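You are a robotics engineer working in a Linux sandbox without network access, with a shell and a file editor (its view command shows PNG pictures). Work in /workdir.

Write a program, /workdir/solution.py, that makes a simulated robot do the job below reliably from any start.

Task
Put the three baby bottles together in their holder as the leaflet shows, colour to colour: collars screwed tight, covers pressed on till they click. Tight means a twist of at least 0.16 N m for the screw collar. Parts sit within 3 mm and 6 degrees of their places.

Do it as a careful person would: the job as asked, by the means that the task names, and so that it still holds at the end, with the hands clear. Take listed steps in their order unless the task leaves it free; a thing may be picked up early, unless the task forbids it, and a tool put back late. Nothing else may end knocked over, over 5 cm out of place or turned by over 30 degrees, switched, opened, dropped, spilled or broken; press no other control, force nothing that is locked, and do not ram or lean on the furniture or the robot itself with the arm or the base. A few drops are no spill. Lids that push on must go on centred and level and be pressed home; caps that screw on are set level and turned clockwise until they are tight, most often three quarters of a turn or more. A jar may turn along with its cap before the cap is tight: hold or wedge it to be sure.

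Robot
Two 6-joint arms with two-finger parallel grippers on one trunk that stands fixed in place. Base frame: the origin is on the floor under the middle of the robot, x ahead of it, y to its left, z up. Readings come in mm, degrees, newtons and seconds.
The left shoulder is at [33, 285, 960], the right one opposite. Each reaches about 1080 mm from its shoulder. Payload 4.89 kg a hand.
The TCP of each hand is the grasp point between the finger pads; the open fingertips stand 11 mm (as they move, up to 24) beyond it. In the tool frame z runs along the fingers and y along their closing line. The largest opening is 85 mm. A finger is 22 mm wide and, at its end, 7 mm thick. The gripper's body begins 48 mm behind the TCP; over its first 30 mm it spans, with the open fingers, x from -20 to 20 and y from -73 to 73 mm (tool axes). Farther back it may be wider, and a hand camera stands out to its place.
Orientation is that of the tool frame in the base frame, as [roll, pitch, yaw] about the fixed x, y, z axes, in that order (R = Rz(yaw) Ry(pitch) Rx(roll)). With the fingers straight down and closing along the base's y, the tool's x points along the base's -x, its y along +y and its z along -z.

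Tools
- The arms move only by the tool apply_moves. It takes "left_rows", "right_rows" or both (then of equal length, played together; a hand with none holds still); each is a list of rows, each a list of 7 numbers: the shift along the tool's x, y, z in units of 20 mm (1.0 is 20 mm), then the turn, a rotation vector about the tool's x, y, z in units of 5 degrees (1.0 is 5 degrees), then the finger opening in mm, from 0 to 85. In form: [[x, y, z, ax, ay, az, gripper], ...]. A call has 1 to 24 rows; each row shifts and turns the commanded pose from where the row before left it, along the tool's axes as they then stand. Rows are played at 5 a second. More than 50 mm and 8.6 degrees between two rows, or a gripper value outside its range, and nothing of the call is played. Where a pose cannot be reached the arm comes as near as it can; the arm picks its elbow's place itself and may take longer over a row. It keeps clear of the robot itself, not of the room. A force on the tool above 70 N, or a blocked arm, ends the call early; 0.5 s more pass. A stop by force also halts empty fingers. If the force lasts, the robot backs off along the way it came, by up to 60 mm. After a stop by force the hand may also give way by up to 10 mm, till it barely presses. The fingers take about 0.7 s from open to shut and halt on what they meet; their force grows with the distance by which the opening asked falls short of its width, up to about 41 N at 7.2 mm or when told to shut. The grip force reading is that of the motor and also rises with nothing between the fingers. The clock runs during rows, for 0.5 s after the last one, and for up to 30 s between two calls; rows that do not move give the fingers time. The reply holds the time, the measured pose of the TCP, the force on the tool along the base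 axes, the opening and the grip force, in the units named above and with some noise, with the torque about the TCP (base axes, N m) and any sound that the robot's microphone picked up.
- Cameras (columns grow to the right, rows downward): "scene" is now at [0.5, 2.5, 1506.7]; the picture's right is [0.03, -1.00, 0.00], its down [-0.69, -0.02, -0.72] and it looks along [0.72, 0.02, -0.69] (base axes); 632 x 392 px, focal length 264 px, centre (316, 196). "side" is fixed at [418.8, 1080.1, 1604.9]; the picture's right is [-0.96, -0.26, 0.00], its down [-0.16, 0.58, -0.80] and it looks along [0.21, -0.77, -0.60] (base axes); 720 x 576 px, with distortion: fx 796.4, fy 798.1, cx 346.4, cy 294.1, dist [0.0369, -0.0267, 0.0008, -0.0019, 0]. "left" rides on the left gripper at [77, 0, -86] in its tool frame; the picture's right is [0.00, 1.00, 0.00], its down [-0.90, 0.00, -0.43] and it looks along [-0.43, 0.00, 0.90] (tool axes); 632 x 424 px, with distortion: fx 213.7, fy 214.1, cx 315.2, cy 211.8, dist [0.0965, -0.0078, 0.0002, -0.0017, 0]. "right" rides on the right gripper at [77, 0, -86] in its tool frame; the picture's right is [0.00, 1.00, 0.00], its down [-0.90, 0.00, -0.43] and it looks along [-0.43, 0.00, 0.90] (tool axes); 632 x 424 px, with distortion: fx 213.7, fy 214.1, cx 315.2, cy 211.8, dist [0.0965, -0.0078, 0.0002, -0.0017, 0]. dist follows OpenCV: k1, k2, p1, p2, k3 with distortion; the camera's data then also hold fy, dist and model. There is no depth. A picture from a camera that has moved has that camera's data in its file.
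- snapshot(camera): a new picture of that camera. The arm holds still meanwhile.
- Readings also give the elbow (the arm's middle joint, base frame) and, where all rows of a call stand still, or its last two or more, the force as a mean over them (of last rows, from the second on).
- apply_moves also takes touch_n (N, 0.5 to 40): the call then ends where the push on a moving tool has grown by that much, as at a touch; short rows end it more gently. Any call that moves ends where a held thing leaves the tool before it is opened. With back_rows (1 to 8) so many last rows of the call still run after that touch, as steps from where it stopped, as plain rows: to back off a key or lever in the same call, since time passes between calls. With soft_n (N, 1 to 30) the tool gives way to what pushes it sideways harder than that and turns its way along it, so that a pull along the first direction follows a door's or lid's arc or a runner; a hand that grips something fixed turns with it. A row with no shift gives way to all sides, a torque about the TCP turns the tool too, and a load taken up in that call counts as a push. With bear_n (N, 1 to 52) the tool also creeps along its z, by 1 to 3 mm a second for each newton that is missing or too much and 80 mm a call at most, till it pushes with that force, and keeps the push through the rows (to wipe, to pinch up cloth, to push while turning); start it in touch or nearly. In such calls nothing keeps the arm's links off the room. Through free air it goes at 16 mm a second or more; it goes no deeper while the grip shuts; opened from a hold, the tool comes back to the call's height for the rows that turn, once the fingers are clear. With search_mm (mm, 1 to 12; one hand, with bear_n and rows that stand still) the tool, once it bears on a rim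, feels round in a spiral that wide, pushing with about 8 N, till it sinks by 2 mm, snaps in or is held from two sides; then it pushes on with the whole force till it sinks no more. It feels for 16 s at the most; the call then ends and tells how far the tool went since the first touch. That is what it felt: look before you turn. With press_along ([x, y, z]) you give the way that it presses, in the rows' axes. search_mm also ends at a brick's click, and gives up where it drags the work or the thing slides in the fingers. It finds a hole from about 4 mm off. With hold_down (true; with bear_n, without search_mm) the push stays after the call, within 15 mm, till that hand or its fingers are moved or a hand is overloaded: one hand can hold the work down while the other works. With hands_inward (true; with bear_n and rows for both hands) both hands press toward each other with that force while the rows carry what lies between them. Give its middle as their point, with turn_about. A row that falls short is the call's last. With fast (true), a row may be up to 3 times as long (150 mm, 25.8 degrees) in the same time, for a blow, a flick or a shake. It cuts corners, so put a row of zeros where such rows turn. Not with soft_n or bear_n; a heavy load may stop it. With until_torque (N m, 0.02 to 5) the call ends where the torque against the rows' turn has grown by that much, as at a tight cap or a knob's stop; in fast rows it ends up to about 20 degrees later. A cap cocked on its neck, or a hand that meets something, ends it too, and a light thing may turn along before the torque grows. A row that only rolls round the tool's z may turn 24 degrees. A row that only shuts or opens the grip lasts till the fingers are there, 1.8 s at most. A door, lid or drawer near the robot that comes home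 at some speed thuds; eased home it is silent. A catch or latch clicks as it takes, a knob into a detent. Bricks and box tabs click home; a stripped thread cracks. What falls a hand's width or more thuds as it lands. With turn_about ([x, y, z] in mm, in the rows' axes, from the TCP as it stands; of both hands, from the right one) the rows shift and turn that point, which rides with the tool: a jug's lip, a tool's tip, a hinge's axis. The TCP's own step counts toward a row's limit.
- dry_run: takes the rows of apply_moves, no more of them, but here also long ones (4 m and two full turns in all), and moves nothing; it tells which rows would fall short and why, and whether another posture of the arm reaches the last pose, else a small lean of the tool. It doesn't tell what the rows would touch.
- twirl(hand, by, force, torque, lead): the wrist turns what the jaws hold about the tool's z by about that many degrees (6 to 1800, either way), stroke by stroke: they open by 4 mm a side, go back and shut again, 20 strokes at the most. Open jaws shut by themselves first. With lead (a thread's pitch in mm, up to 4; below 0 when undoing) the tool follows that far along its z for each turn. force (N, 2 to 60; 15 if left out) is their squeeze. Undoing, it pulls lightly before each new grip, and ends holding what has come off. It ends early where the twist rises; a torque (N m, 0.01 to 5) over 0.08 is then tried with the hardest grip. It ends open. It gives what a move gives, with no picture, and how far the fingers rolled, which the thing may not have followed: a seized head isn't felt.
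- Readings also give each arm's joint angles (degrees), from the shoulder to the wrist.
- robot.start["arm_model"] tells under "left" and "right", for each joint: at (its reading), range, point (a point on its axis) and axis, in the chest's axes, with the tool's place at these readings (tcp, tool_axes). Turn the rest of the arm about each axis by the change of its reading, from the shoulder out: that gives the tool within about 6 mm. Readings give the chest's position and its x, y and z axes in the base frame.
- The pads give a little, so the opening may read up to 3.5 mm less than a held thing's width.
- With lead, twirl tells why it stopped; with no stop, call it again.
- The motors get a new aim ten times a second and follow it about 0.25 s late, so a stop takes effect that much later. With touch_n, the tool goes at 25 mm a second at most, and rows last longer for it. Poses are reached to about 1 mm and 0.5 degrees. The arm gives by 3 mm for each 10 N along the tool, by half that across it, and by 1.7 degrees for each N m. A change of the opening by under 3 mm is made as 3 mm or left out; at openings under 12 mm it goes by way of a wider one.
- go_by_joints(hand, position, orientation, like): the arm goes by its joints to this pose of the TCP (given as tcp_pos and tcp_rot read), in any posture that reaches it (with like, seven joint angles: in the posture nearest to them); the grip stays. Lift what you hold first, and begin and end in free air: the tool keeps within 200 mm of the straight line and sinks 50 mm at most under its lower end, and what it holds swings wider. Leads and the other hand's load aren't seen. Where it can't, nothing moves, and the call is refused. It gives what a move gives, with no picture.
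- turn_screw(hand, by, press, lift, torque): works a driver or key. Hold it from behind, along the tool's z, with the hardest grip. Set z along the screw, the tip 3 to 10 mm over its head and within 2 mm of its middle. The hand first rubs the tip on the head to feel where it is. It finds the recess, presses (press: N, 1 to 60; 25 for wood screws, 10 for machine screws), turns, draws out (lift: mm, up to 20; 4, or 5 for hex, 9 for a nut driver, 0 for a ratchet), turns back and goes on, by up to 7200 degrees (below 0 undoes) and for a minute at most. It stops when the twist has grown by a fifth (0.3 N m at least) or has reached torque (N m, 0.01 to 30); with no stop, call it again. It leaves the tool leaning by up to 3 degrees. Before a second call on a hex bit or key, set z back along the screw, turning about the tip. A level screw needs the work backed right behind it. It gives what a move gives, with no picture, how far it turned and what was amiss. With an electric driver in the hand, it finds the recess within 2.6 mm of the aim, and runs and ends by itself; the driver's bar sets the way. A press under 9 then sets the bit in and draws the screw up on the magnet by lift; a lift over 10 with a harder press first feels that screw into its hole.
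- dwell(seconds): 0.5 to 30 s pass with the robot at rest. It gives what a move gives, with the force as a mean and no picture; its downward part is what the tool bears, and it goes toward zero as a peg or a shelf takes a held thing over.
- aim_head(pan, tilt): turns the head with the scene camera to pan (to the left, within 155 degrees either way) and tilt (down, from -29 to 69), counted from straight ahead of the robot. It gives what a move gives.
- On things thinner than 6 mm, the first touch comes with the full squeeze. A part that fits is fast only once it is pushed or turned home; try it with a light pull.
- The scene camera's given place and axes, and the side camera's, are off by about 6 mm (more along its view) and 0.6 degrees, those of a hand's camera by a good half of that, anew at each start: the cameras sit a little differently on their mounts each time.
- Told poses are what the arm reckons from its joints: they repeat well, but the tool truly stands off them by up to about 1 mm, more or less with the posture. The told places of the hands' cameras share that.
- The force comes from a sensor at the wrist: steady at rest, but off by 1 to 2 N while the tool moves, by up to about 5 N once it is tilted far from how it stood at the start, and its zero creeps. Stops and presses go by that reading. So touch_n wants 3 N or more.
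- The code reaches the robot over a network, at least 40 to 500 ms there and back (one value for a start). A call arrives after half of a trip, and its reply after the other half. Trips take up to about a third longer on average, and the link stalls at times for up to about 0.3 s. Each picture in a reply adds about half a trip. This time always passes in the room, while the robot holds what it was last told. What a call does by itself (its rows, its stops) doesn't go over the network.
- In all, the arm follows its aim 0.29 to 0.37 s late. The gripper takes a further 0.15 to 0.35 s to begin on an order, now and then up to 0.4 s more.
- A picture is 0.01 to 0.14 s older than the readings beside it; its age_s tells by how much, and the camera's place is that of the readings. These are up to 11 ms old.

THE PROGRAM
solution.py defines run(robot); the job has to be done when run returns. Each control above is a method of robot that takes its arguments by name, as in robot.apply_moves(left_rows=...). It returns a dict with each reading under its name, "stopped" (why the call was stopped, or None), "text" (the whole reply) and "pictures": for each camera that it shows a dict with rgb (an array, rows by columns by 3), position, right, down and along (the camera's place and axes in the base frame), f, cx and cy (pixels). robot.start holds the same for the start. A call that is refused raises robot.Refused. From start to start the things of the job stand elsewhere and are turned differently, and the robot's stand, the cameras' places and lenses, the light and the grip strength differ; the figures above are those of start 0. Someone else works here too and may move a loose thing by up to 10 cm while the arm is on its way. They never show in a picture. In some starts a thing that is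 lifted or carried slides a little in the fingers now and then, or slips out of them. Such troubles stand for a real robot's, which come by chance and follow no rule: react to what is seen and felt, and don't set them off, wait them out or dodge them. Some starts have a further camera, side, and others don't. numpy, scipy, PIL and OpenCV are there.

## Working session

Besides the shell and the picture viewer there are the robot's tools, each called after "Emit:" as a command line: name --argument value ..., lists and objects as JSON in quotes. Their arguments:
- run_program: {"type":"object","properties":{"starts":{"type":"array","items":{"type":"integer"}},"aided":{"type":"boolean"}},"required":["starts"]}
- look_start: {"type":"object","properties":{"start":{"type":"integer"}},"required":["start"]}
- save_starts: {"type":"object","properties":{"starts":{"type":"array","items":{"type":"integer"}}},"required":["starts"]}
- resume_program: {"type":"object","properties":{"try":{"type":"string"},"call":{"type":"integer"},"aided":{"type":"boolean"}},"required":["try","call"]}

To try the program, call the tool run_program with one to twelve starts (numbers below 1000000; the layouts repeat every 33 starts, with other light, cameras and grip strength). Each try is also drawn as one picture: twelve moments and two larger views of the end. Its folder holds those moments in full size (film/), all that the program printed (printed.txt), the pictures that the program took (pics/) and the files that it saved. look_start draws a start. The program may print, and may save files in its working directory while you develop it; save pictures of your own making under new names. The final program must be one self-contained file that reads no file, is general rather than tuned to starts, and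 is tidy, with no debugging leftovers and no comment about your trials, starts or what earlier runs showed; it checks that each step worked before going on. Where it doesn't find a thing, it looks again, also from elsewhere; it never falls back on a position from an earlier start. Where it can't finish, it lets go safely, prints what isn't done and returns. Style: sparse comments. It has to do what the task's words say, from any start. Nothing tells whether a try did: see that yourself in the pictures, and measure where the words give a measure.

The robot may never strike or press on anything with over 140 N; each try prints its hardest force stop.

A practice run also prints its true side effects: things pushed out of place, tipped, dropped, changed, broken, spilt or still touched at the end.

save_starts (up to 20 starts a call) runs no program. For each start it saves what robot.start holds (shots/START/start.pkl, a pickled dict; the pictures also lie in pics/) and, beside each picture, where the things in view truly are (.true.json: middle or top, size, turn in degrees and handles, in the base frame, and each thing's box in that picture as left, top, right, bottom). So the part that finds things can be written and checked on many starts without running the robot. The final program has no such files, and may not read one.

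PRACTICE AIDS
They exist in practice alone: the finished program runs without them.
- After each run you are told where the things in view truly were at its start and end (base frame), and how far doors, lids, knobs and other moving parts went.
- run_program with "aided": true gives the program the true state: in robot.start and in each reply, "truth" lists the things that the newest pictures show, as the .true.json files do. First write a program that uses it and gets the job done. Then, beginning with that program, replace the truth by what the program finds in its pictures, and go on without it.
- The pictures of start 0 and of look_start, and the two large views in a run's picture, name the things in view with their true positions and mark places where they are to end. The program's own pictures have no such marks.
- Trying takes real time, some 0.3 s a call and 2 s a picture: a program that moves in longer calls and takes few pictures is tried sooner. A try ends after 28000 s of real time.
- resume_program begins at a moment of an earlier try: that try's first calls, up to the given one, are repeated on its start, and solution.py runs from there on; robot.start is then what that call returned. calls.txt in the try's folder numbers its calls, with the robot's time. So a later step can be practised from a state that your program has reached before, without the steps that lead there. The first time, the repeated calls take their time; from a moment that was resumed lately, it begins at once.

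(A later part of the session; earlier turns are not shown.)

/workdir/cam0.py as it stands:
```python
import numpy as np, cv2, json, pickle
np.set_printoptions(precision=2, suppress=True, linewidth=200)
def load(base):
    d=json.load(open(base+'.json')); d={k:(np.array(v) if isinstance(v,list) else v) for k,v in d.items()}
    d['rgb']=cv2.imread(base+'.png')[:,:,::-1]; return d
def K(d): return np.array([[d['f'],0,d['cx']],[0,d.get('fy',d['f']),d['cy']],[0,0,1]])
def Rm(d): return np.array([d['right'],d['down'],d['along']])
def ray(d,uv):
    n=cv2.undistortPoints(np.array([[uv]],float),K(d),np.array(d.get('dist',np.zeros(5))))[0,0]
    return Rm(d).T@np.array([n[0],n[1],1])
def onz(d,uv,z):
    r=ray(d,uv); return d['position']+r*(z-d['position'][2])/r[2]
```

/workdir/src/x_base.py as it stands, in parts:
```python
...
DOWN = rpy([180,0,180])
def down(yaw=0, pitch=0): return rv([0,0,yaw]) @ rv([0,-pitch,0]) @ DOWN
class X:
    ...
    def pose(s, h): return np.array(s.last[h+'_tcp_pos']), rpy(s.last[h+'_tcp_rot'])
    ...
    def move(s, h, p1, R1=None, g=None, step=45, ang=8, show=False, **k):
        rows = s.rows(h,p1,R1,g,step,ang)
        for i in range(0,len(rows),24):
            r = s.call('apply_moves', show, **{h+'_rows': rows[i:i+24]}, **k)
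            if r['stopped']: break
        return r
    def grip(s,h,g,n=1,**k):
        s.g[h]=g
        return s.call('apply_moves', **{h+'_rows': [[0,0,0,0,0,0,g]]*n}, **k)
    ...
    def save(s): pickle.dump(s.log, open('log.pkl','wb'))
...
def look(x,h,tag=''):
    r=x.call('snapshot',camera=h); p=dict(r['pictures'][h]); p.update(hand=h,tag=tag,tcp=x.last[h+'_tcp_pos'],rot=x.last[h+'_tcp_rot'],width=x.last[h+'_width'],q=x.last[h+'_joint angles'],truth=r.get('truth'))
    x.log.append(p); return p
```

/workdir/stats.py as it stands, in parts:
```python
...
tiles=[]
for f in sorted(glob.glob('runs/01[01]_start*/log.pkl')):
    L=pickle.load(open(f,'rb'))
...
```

View /workdir/v/a.png

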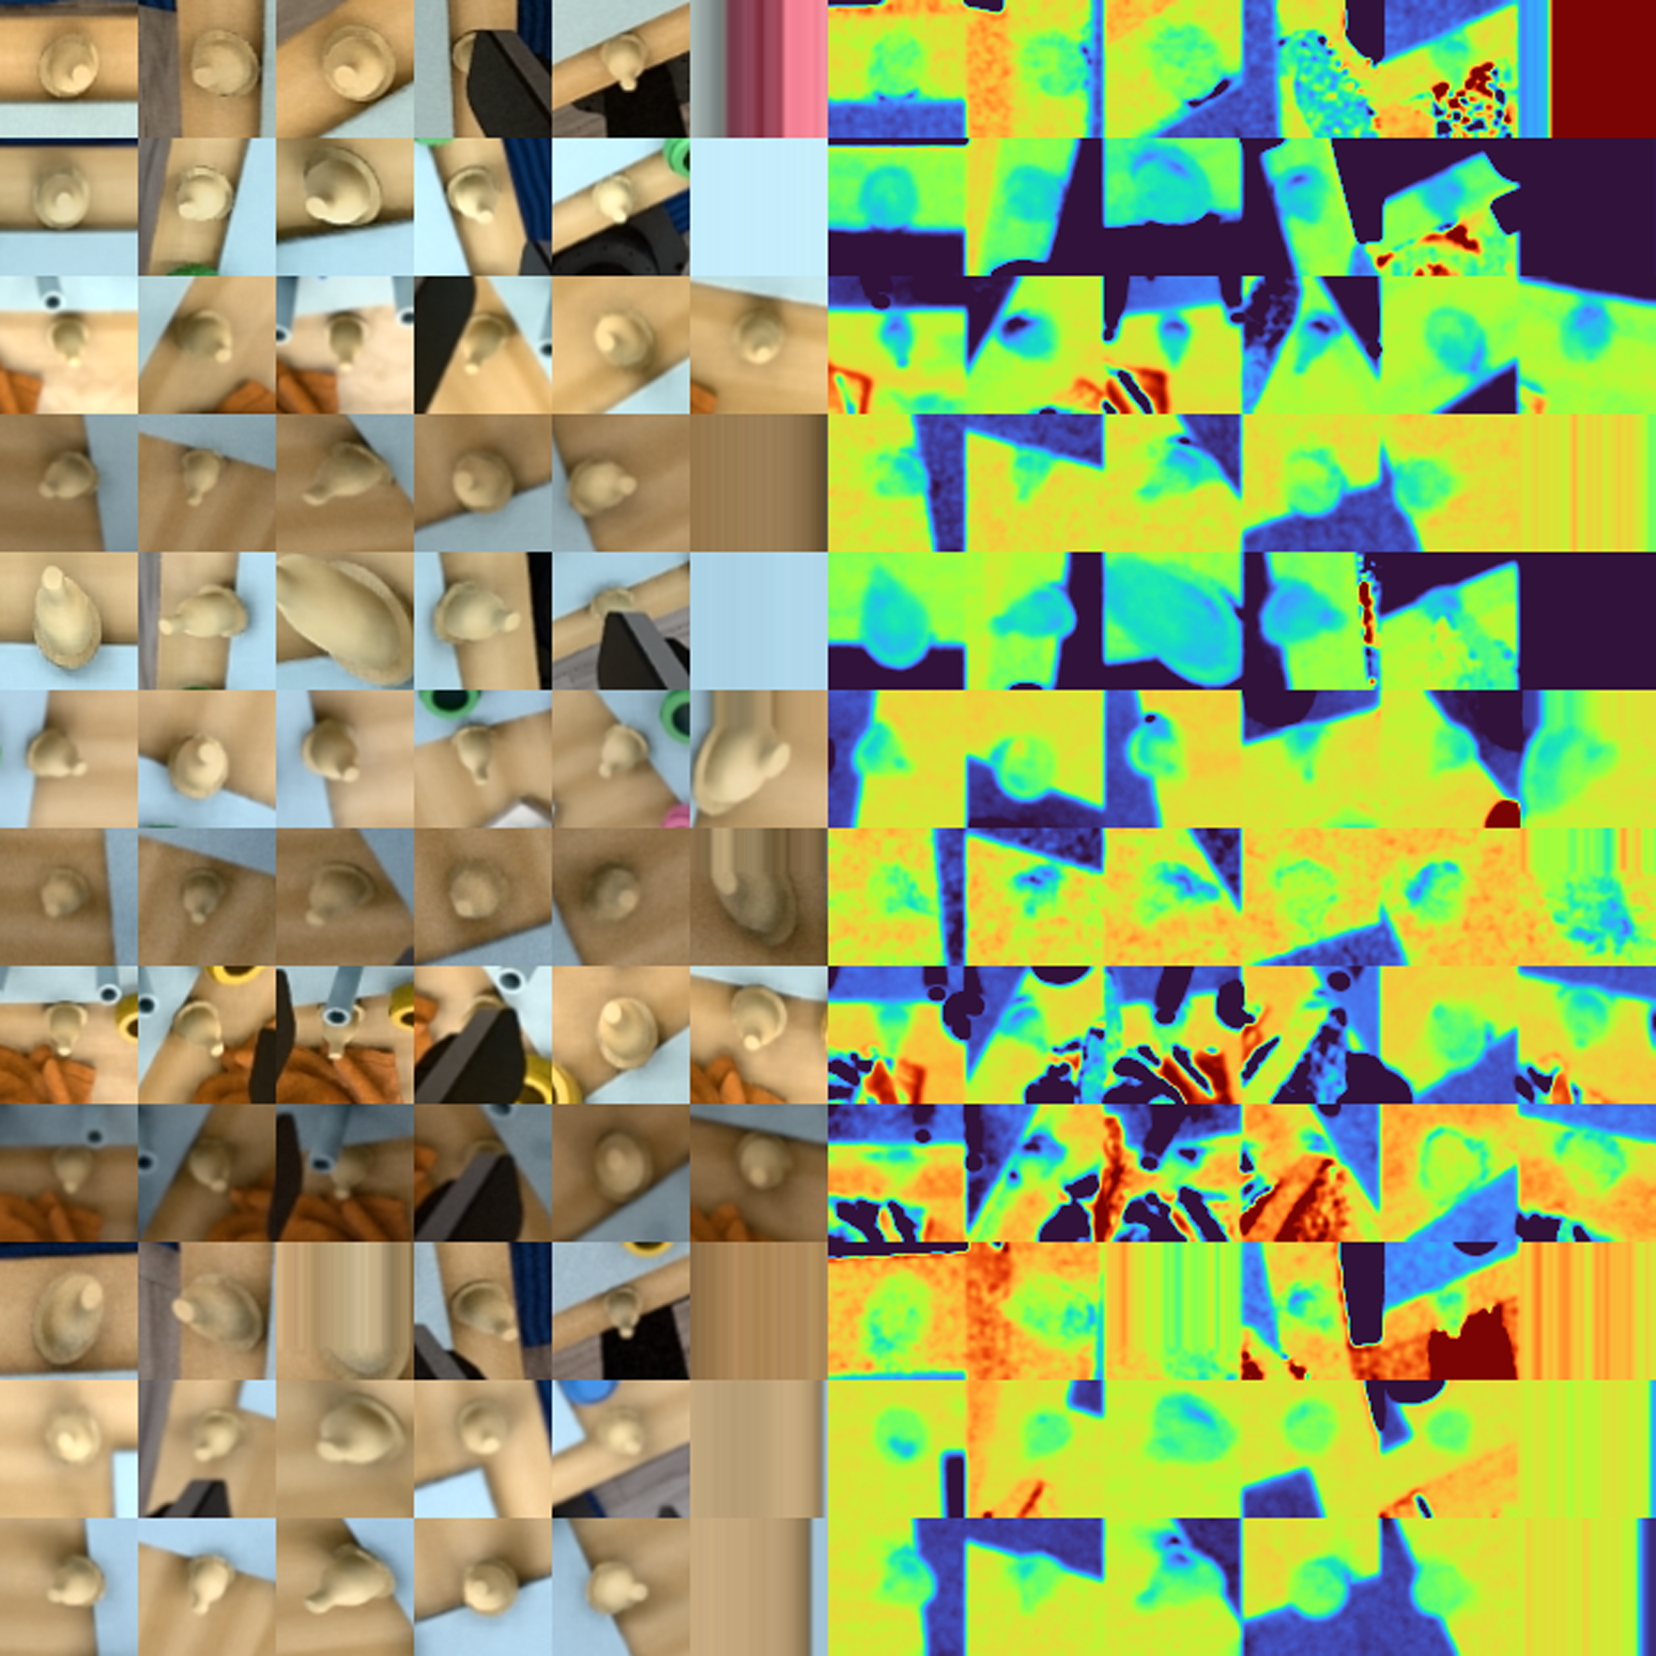

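```bash
cd /workdir; cat > stats2.py <<'E'
import pickle,glob,numpy as np,cv2
from cam0 import *
def proj(d,P):
    P=np.atleast_2d(P).astype(float); X=(P-d['position'])@Rm(d).T
    uv=cv2.projectPoints(X,np.zeros(3),np.zeros(3),K(d),d['dist'])[0][:,0]
    return uv,X[:,2]
tiles=[]
for f in sorted(glob.glob('runs/01[01]_start*/log.pkl')):
    L=pickle.load(open(f,'rb'))
    for h in('left','right'):
        H=np.zeros((200,200)); C=np.zeros((200,200,3)); woods=[]
        for p in L:
            if p['hand']!=h: continue
            im=cv2.GaussianBlur(p['rgb'].astype(np.float32),(0,0),1)[:260]
            g=np.linalg.norm(np.dstack([cv2.Sobel(im,-1,1,0),cv2.Sobel(im,-1,0,1)]),axis=2)/8
            l=np.log(im+6); a=l[...,0]-l[...,1]; b=l[...,1]-l[...,2]
            ok=(g<5)&(im.max(2)>45)
            w=ok&(a>0.08)&(a<0.35)&(b>0.2)&(b<0.65); woods.append((np.median(a[w]),np.median(b[w]),np.median(im[w][:,0])))
            i=np.clip(((a+1.4)/2.8*200).astype(int),0,199)[ok]; j=np.clip(((2.0-b)/3*200).astype(int),0,199)[ok]
            np.add.at(H,(j,i),1); np.add.at(C,(j,i),im[ok])
        img=(C/np.maximum(H,1)[...,None]); img=img/np.maximum(img.max(2,keepdims=True),1)*255*np.clip(np.log1p(H)/4,0,1)[...,None]
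        img=np.ascontiguousarray(img[...,::-1].astype(np.uint8)); img[133,::3]=120; img[::3,100]=120; img[0]=255; img[:,0]=255
        cv2.putText(img,f[9:17]+h[0],(3,12),0,0.4,(255,255,255),1); tiles.append(img)
        w=np.array(woods); print(f[9:17],h[0],w.mean(0),w.std(0))
while len(tiles)%7: tiles.append(tiles[0]*0)
cv2.imwrite('v/a.png',cv2.resize(np.vstack([np.hstack(tiles[i:i+7]) for i in range(0,len(tiles),7)]),None,fx=1.35,fy=1.35))
E
python3 stats2.py
```

```text
start7/l l [  0.16   0.39 185.68] [ 0.    0.02 18.58]
start7/l r [  0.21   0.42 190.48] [ 0.    0.02 21.27]
start0/l l [  0.19   0.32 212.52] [ 0.01  0.02 15.35]
start0/l r [  0.13   0.3  225.09] [0.   0.01 6.78]
start1/l l [  0.18   0.36 208.98] [ 0.01  0.02 16.44]
start1/l r [  0.19   0.4  205.5 ] [ 0.01  0.03 29.73]
start10/ l [  0.16   0.37 176.3 ] [ 0.01  0.02 18.45]
start10/ r [  0.21   0.4  155.62] [0.01 0.01 8.5 ]
start11/ l [  0.14   0.32 194.03] [0.   0.01 7.66]
start11/ r [  0.13   0.31 189.59] [ 0.01  0.01 12.64]
start12/ l [  0.19   0.37 164.68] [0.   0.01 6.01]
start12/ r [  0.18   0.34 151.28] [ 0.    0.01 11.34]
start13/ l [  0.17   0.32 188.21] [ 0.    0.01 11.64]
start13/ r [  0.16   0.3  188.42] [ 0.    0.01 12.37]
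start2/l l [  0.18   0.35 150.74] [0.01 0.01 9.07]
start2/l r [  0.2    0.35 157.7 ] [ 0.01  0.01 15.96]
start4/l l [  0.25   0.43 217.43] [ 0.    0.01 16.15]
start4/l r [  0.2    0.39 213.75] [ 0.    0.01 11.27]
start5/l l [  0.22   0.42 172.03] [0.01 0.02 8.09]
start5/l r [  0.24   0.41 146.66] [0.01 0.02 8.24]
start6/l l [  0.21   0.37 164.39] [0.   0.01 3.66]
start6/l r [  0.2    0.34 175.59] [0.   0.01 6.3 ]
start8/l l [  0.22   0.34 174.26] [ 0.    0.02 14.46]
start8/l r [  0.16   0.3  208.33] [ 0.01  0.01 26.89]
start9/l l [  0.12   0.3  164.09] [ 0.    0.01 10.59]
start9/l r [  0.16   0.3  184.98] [0.   0.01 6.54]
```

View /workdir/v/a.png

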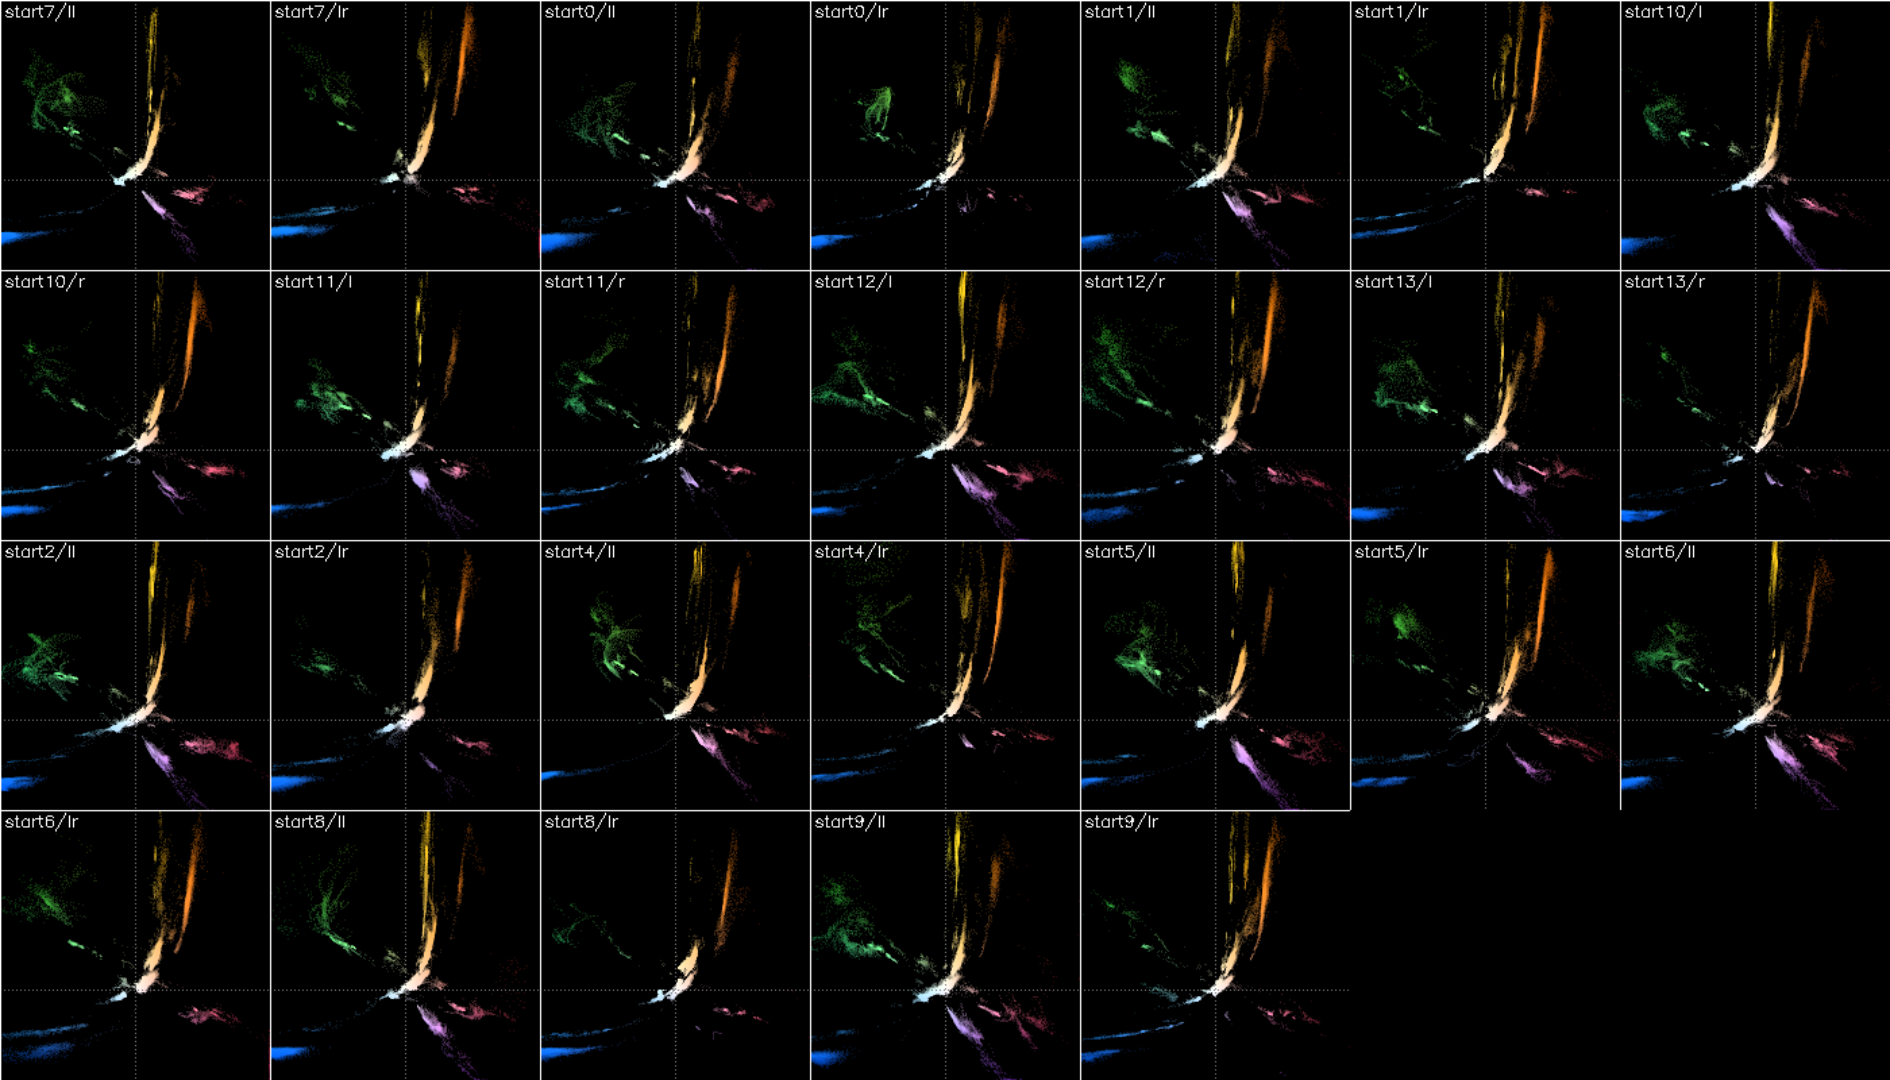

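```bash
cd /workdir; cat > src/e5.py <<'E'
def still(x,h): x.grip(h,x.g[h],3)
def go(x,h,p,R,tag='',via=None):
    if via:
        q,_=x.pose(h); x.move(h,[q[0],q[1],via]); x.move(h,[p[0],p[1],via],R)
    x.move(h,p,R); still(x,h); look(x,h,tag)
def run(robot):
    x = X(robot); h='right'
    x.move('left',[560,480,1050],DOWN)
    for c,z in (((595,-326),800),((585,-248),805),((616,-148),805),((700,-395),815),((739,-157),830)):
        go(x,h,[c[0]+25,c[1],z],down(0),via=870)
        go(x,h,[c[0],c[1]+25,z+10],down(90),via=870)
        go(x,h,[c[0],c[1]-25,z+10],down(-90),via=870)
    for c in ((595,-326),(585,-248),(616,-148)): go(x,h,[c[0]-5,c[1],805],down(0,50),via=870)
    go(x,h,[700,-390,815],down(80,45),via=870)
    go(x,h,[930,-375,845],down(20,45),via=900)
    go(x,h,[860,-250,860],down(0,20),via=900)
    go(x,h,[740,30,810],down(60,40),via=900)
    go(x,h,[740,20,830],down(0,10),via=900)
    go(x,h,[720,0,830],down(90,0),via=900)
    go(x,h,[690,190,830],down(70,40),via=900)
    go(x,h,[600,225,875],down(60,45),via=920)
    go(x,h,[560,246,830],down(20,45),via=920)
    go(x,h,[600,180,900],down(40,15),via=920)
    x.move(h,[500,-100,1000],down(90,30))
    x.move('left',[600,170,950],down(90)); 
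    x.move(h,[600,-30,1020],down(90,65)); 
    for g in (85,50,20):
        x.grip('left',g); still(x,h); look(x,h,'front'); x.log[-1]['other']=(x.last['left_tcp_pos'],x.last['left_tcp_rot'],x.last['left_width']); look(x,'left','fing')
    x.grip('left',0); still(x,h); look(x,'left','fing'); x.grip('left',50)
    x.move('left',[600,170,950],down(0)); still(x,h); look(x,h,'side'); x.log[-1]['other']=(x.last['left_tcp_pos'],x.last['left_tcp_rot'],x.last['left_width'])
    x.move('left',[600,200,950],down(-90)); still(x,h); look(x,h,'back'); x.log[-1]['other']=(x.last['left_tcp_pos'],x.last['left_tcp_rot'],x.last['left_width'])
    x.save()
E
cat src/x_base.py src/e5.py > solution.py
```

```text
(no output)
```

Emit:
run_program --starts '[0]' --aided true

```text
start 0: the program ran to its end; ended at 223 s after 166 calls; force stops 0; side effects: none; picture: runs/012_start0/film.png
truly, at the start (base frame, mm): bottle holder middle [812.0, 64.0, 755.0], turned 23.0 degrees; feeding bottle middle [889.0, 336.0, 799.0], turned -180.0 degrees; vent tube middle [739.0, -157.0, 756.0], turned -168.0 degrees; rubber teat middle [811.0, -168.0, 768.0], turned -153.0 degrees; feeding bottle middle [619.0, 246.0, 799.0], turned -159.0 degrees; vent tube middle [942.0, -209.0, 782.0], turned -106.0 degrees; rubber teat middle [585.0, -248.0, 760.0], turned 86.0 degrees; feeding bottle middle [867.0, 418.0, 799.0], turned -167.0 degrees; vent tube middle [935.0, -375.0, 782.0], turned 19.0 degrees; rubber teat middle [700.0, -395.0, 768.0], turned 100.0 degrees; screw collar middle [595.0, -326.0, 755.0], turned 162.0 degrees; teat cover middle [713.0, 200.0, 771.0], turned 167.0 degrees; screw collar middle [616.0, -148.0, 756.0], turned -114.0 degrees; teat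 cover middle [628.0, 410.0, 771.0], turned 92.0 degrees; screw collar middle [855.0, -432.0, 750.0], turned 104.0 degrees; teat cover middle [720.0, 335.0, 771.0], turned 61.0 degrees
truly, at the end (base frame, mm): bottle holder middle [812.0, 64.0, 755.0], turned 23.0 degrees; feeding bottle middle [889.0, 336.0, 799.0], turned -180.0 degrees; vent tube middle [739.0, -157.0, 756.0], turned -168.0 degrees; rubber teat middle [811.0, -168.0, 768.0], turned -153.0 degrees; feeding bottle middle [619.0, 246.0, 799.0], turned -159.0 degrees; vent tube middle [942.0, -209.0, 782.0], turned -106.0 degrees; rubber teat middle [585.0, -248.0, 760.0], turned 86.0 degrees; feeding bottle middle [867.0, 418.0, 799.0], turned -167.0 degrees; vent tube middle [935.0, -375.0, 782.0], turned 19.0 degrees; rubber teat middle [700.0, -395.0, 768.0], turned 100.0 degrees; screw collar middle [595.0, -326.0, 755.0], turned 162.0 degrees; teat cover middle [713.0, 200.0, 771.0], turned 167.0 degrees; screw collar middle [616.0, -148.0, 756.0], turned -114.0 degrees; teat cover middle [628.0, 410.0, 771.0], turned 92.0 degrees; screw collar middle [855.0, -432.0, 750.0], turned 104.0 degrees; teat cover middle [720.0, 335.0, 771.0], turned 61.0 degrees
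```

```bash
cd /workdir; D=$(ls -d runs/*/ | tail -1); echo $D; python3 - <<E
import pickle,cv2,numpy as np
from cam0 import *
from scipy.spatial.transform import Rotation as Rot
L=pickle.load(open('$D/log.pkl','rb'))
T=[]
for p in L:
    R=Rot.from_euler('xyz',p['rot'],degrees=True).as_matrix()
    if p['hand']=='right': T.append(np.r_[R.T@(p['position']-p['tcp']), Rot.from_matrix(R.T@Rm(p).T).as_rotvec(degrees=True)])
print(np.mean(T,0),np.std(T,0),len(L))
ims=[p['rgb'][:,:,::-1] for p in L if p['tag'] in('front','side','back')]+[L[26]['rgb'][:,:,::-1]]
cv2.imwrite('v/a.png',np.vstack([np.hstack(ims[:3]),np.hstack(ims[3:6])]))
E
```

```text
runs/012_start0/
[ 76.85   0.29 -86.39 -19.92 -20.01  88.45] [0.33 0.32 0.23 0.07 0.06 0.04] 37
```

View /workdir/v/a.png

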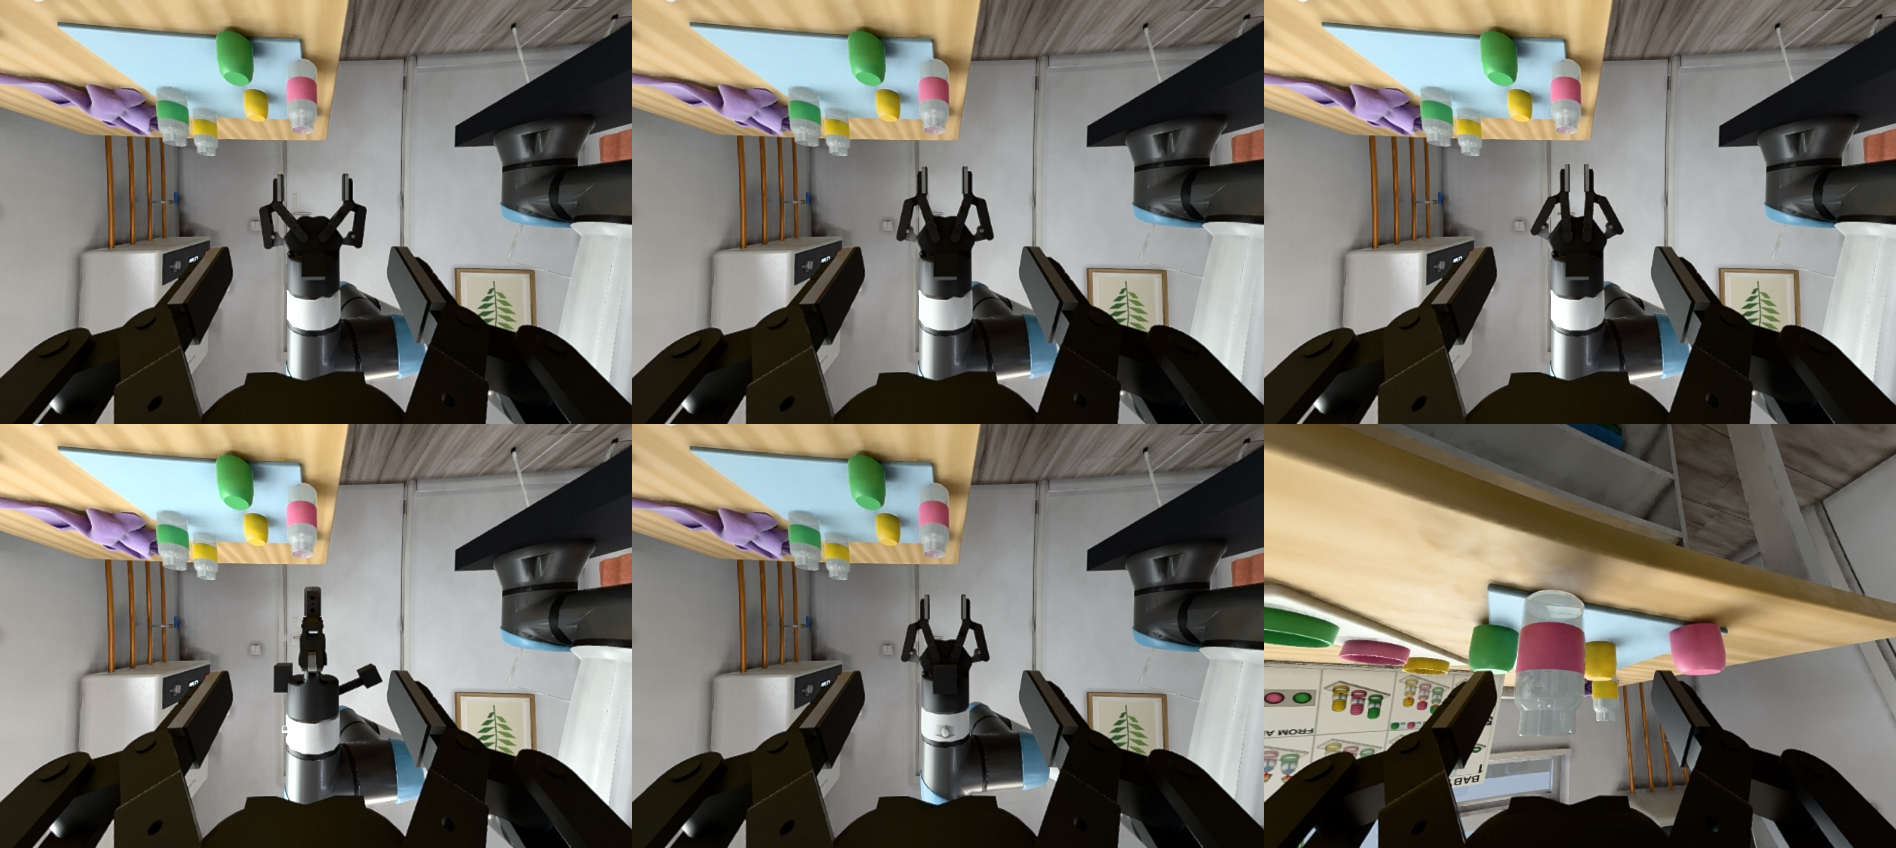

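```bash
cd /workdir && cat src/x_base.py && cat cam0.py && cat mont.py && ls runs shots
```

```text
import numpy as np, json, pickle, time
from scipy.spatial.transform import Rotation as Rot
np.set_printoptions(precision=2, suppress=True, linewidth=200)
def rpy(r): return Rot.from_euler('xyz', r, degrees=True).as_matrix()
def rv(v): return Rot.from_rotvec(np.radians(v)).as_matrix()
DOWN = rpy([180,0,180])
def down(yaw=0, pitch=0): return rv([0,0,yaw]) @ rv([0,-pitch,0]) @ DOWN
class X:
    def __init__(s, robot):
        s.r = robot; s.last = robot.start; s.g = {h: min(85,robot.start[h+'_width']) for h in ('left','right')}; s.n=0; s.log=[]
    def pose(s, h): return np.array(s.last[h+'_tcp_pos']), rpy(s.last[h+'_tcp_rot'])
    def call(s, name, show=False, **k):
        t=time.time()
        r = getattr(s.r, name)(**k)
        if 'left_tcp_pos' in r: s.last = r
        if show: print(name, {a:b for a,b in k.items() if 'rows' not in a}, 'keys', list(r), 'pics', list(r.get('pictures',{})), 'real %.1f'%(time.time()-t)); print(r['text'])
        return r
    def brief(s,h,tag=''):
        r=s.last
        extra=[l for l in r['text'].split('\n') if not l.startswith(('time_s','left_','right_','chest','head'))]
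        print(tag,'t',r['time_s'],h,r[h+'_tcp_pos'],r[h+'_tcp_rot'],'F',r[h+'_force'],'M',r[h+'_moment'],'w',r[h+'_width'],r[h+'_grasp_force'],'stop',r['stopped'],extra)
    def rows(s, h, p1, R1, g=None, step=45, ang=8):
        p0, R0 = s.pose(h); p1=np.array(p1,float)
        if R1 is None: R1=R0
        if g is not None: s.g[h]=g
        w = np.degrees(Rot.from_matrix(R0.T@R1).as_rotvec())
        n = int(max(1, np.ceil(np.linalg.norm(p1-p0)/step), np.ceil(np.linalg.norm(w)/ang)))
        return [[*map(float,(R0@rv(w*i/n)).T@(p1-p0)/n/20), *map(float,w/n/5), s.g[h]] for i in range(n)]
    def move(s, h, p1, R1=None, g=None, step=45, ang=8, show=False, **k):
        rows = s.rows(h,p1,R1,g,step,ang)
        for i in range(0,len(rows),24):
            r = s.call('apply_moves', show, **{h+'_rows': rows[i:i+24]}, **k)
            if r['stopped']: break
        return r
    def grip(s,h,g,n=1,**k):
        s.g[h]=g
        return s.call('apply_moves', **{h+'_rows': [[0,0,0,0,0,0,g]]*n}, **k)
    def snap(s,cam,tag=''):
        r = s.call('snapshot', camera=cam)
        s.log.append((tag,cam,dict(r)))
        return r
    def truth(s,name,r=None):
        r=r or s.last
        t=r['truth']
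        return [a for a in (t['things'] if isinstance(t,dict) else t) if name in a['name']]
    def save(s): pickle.dump(s.log, open('log.pkl','wb'))
def short(x,h,tag=''):
    r=x.last
    extra=[l[:110] for l in r['text'].split('\n') if not l.startswith(('time_s','left_','right_','chest','head')) and 'joints allow' not in l]
    print(tag,'t',r['time_s'],r[h+'_tcp_pos'],r[h+'_tcp_rot'],'F',r[h+'_force'],'M',r[h+'_moment'],'w',r[h+'_width'],r[h+'_grasp_force'],extra)
X.brief=short
def both(x, L, Rr):
    (pl,Rl),(pr,Rr_)=L,Rr
    a=x.rows('left',pl,Rl); b=x.rows('right',pr,Rr_)
    n=max(len(a),len(b))
    a+=[[0]*6+[x.g['left']]]*(n-len(a)); b+=[[0]*6+[x.g['right']]]*(n-len(b))
    for i in range(0,n,24): r=x.call('apply_moves',left_rows=a[i:i+24],right_rows=b[i:i+24])
    return r
def look(x,h,tag=''):
    r=x.call('snapshot',camera=h); p=dict(r['pictures'][h]); p.update(hand=h,tag=tag,tcp=x.last[h+'_tcp_pos'],rot=x.last[h+'_tcp_rot'],width=x.last[h+'_width'],q=x.last[h+'_joint angles'],truth=r.get('truth'))
    x.log.append(p); return p
import numpy as np, cv2, json, pickle
np.set_printoptions(precision=2, suppress=True, linewidth=200)
def load(base):
    d=json.load(open(base+'.json')); d={k:(np.array(v) if isinstance(v,list) else v) for k,v in d.items()}
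    d['rgb']=cv2.imread(base+'.png')[:,:,::-1]; return d
def K(d): return np.array([[d['f'],0,d['cx']],[0,d.get('fy',d['f']),d['cy']],[0,0,1]])
def Rm(d): return np.array([d['right'],d['down'],d['along']])
def ray(d,uv):
    n=cv2.undistortPoints(np.array([[uv]],float),K(d),np.array(d.get('dist',np.zeros(5))))[0,0]
    return Rm(d).T@np.array([n[0],n[1],1])
def onz(d,uv,z):
    r=ray(d,uv); return d['position']+r*(z-d['position'][2])/r[2]
import sys,cv2,numpy as np
out=sys.argv[1]; cols=int(sys.argv[2]); sc=float(sys.argv[3]); fs=sys.argv[4:]
ims=[]
for f in fs:
    crop=None
    if ':' in f: f,c=f.split(':'); crop=list(map(int,c.split(',')))
    im=cv2.imread(f)
    if crop: im=im[crop[1]:crop[3],crop[0]:crop[2]]
    im=cv2.resize(im,None,fx=sc,fy=sc,interpolation=cv2.INTER_CUBIC if sc>1 else cv2.INTER_AREA)
    cv2.putText(im,'/'.join(f.split('/')[-3:]).replace('pics/','').replace('.png','')[-32:],(3,12),0,0.4,(0,0,255),1)
    ims.append(im)
h=max(i.shape[0] for i in ims); w=max(i.shape[1] for i in ims)
ims=[np.pad(i,((0,h-i.shape[0]),(0,w-i.shape[1]),(0,0))) for i in ims]
while len(ims)%cols: ims.append(np.zeros_like(ims[0]))
cv2.imwrite(out,np.vstack([np.hstack(ims[i:i+cols]) for i in range(0,len(ims),cols)]))
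runs:
002_start1
003_start0
004_start3
005_start3
006_start3
007_start3
008_start3
009_start3
010_start7
011_start0
011_start1
011_start10
011_start11
011_start12
011_start13
011_start2
011_start4
011_start5
011_start6
011_start8
011_start9
012_start0

shots:
0
1
10
11
12
13
14
15
16
17
18
19
2
3
4
5
6
7
8
9
```

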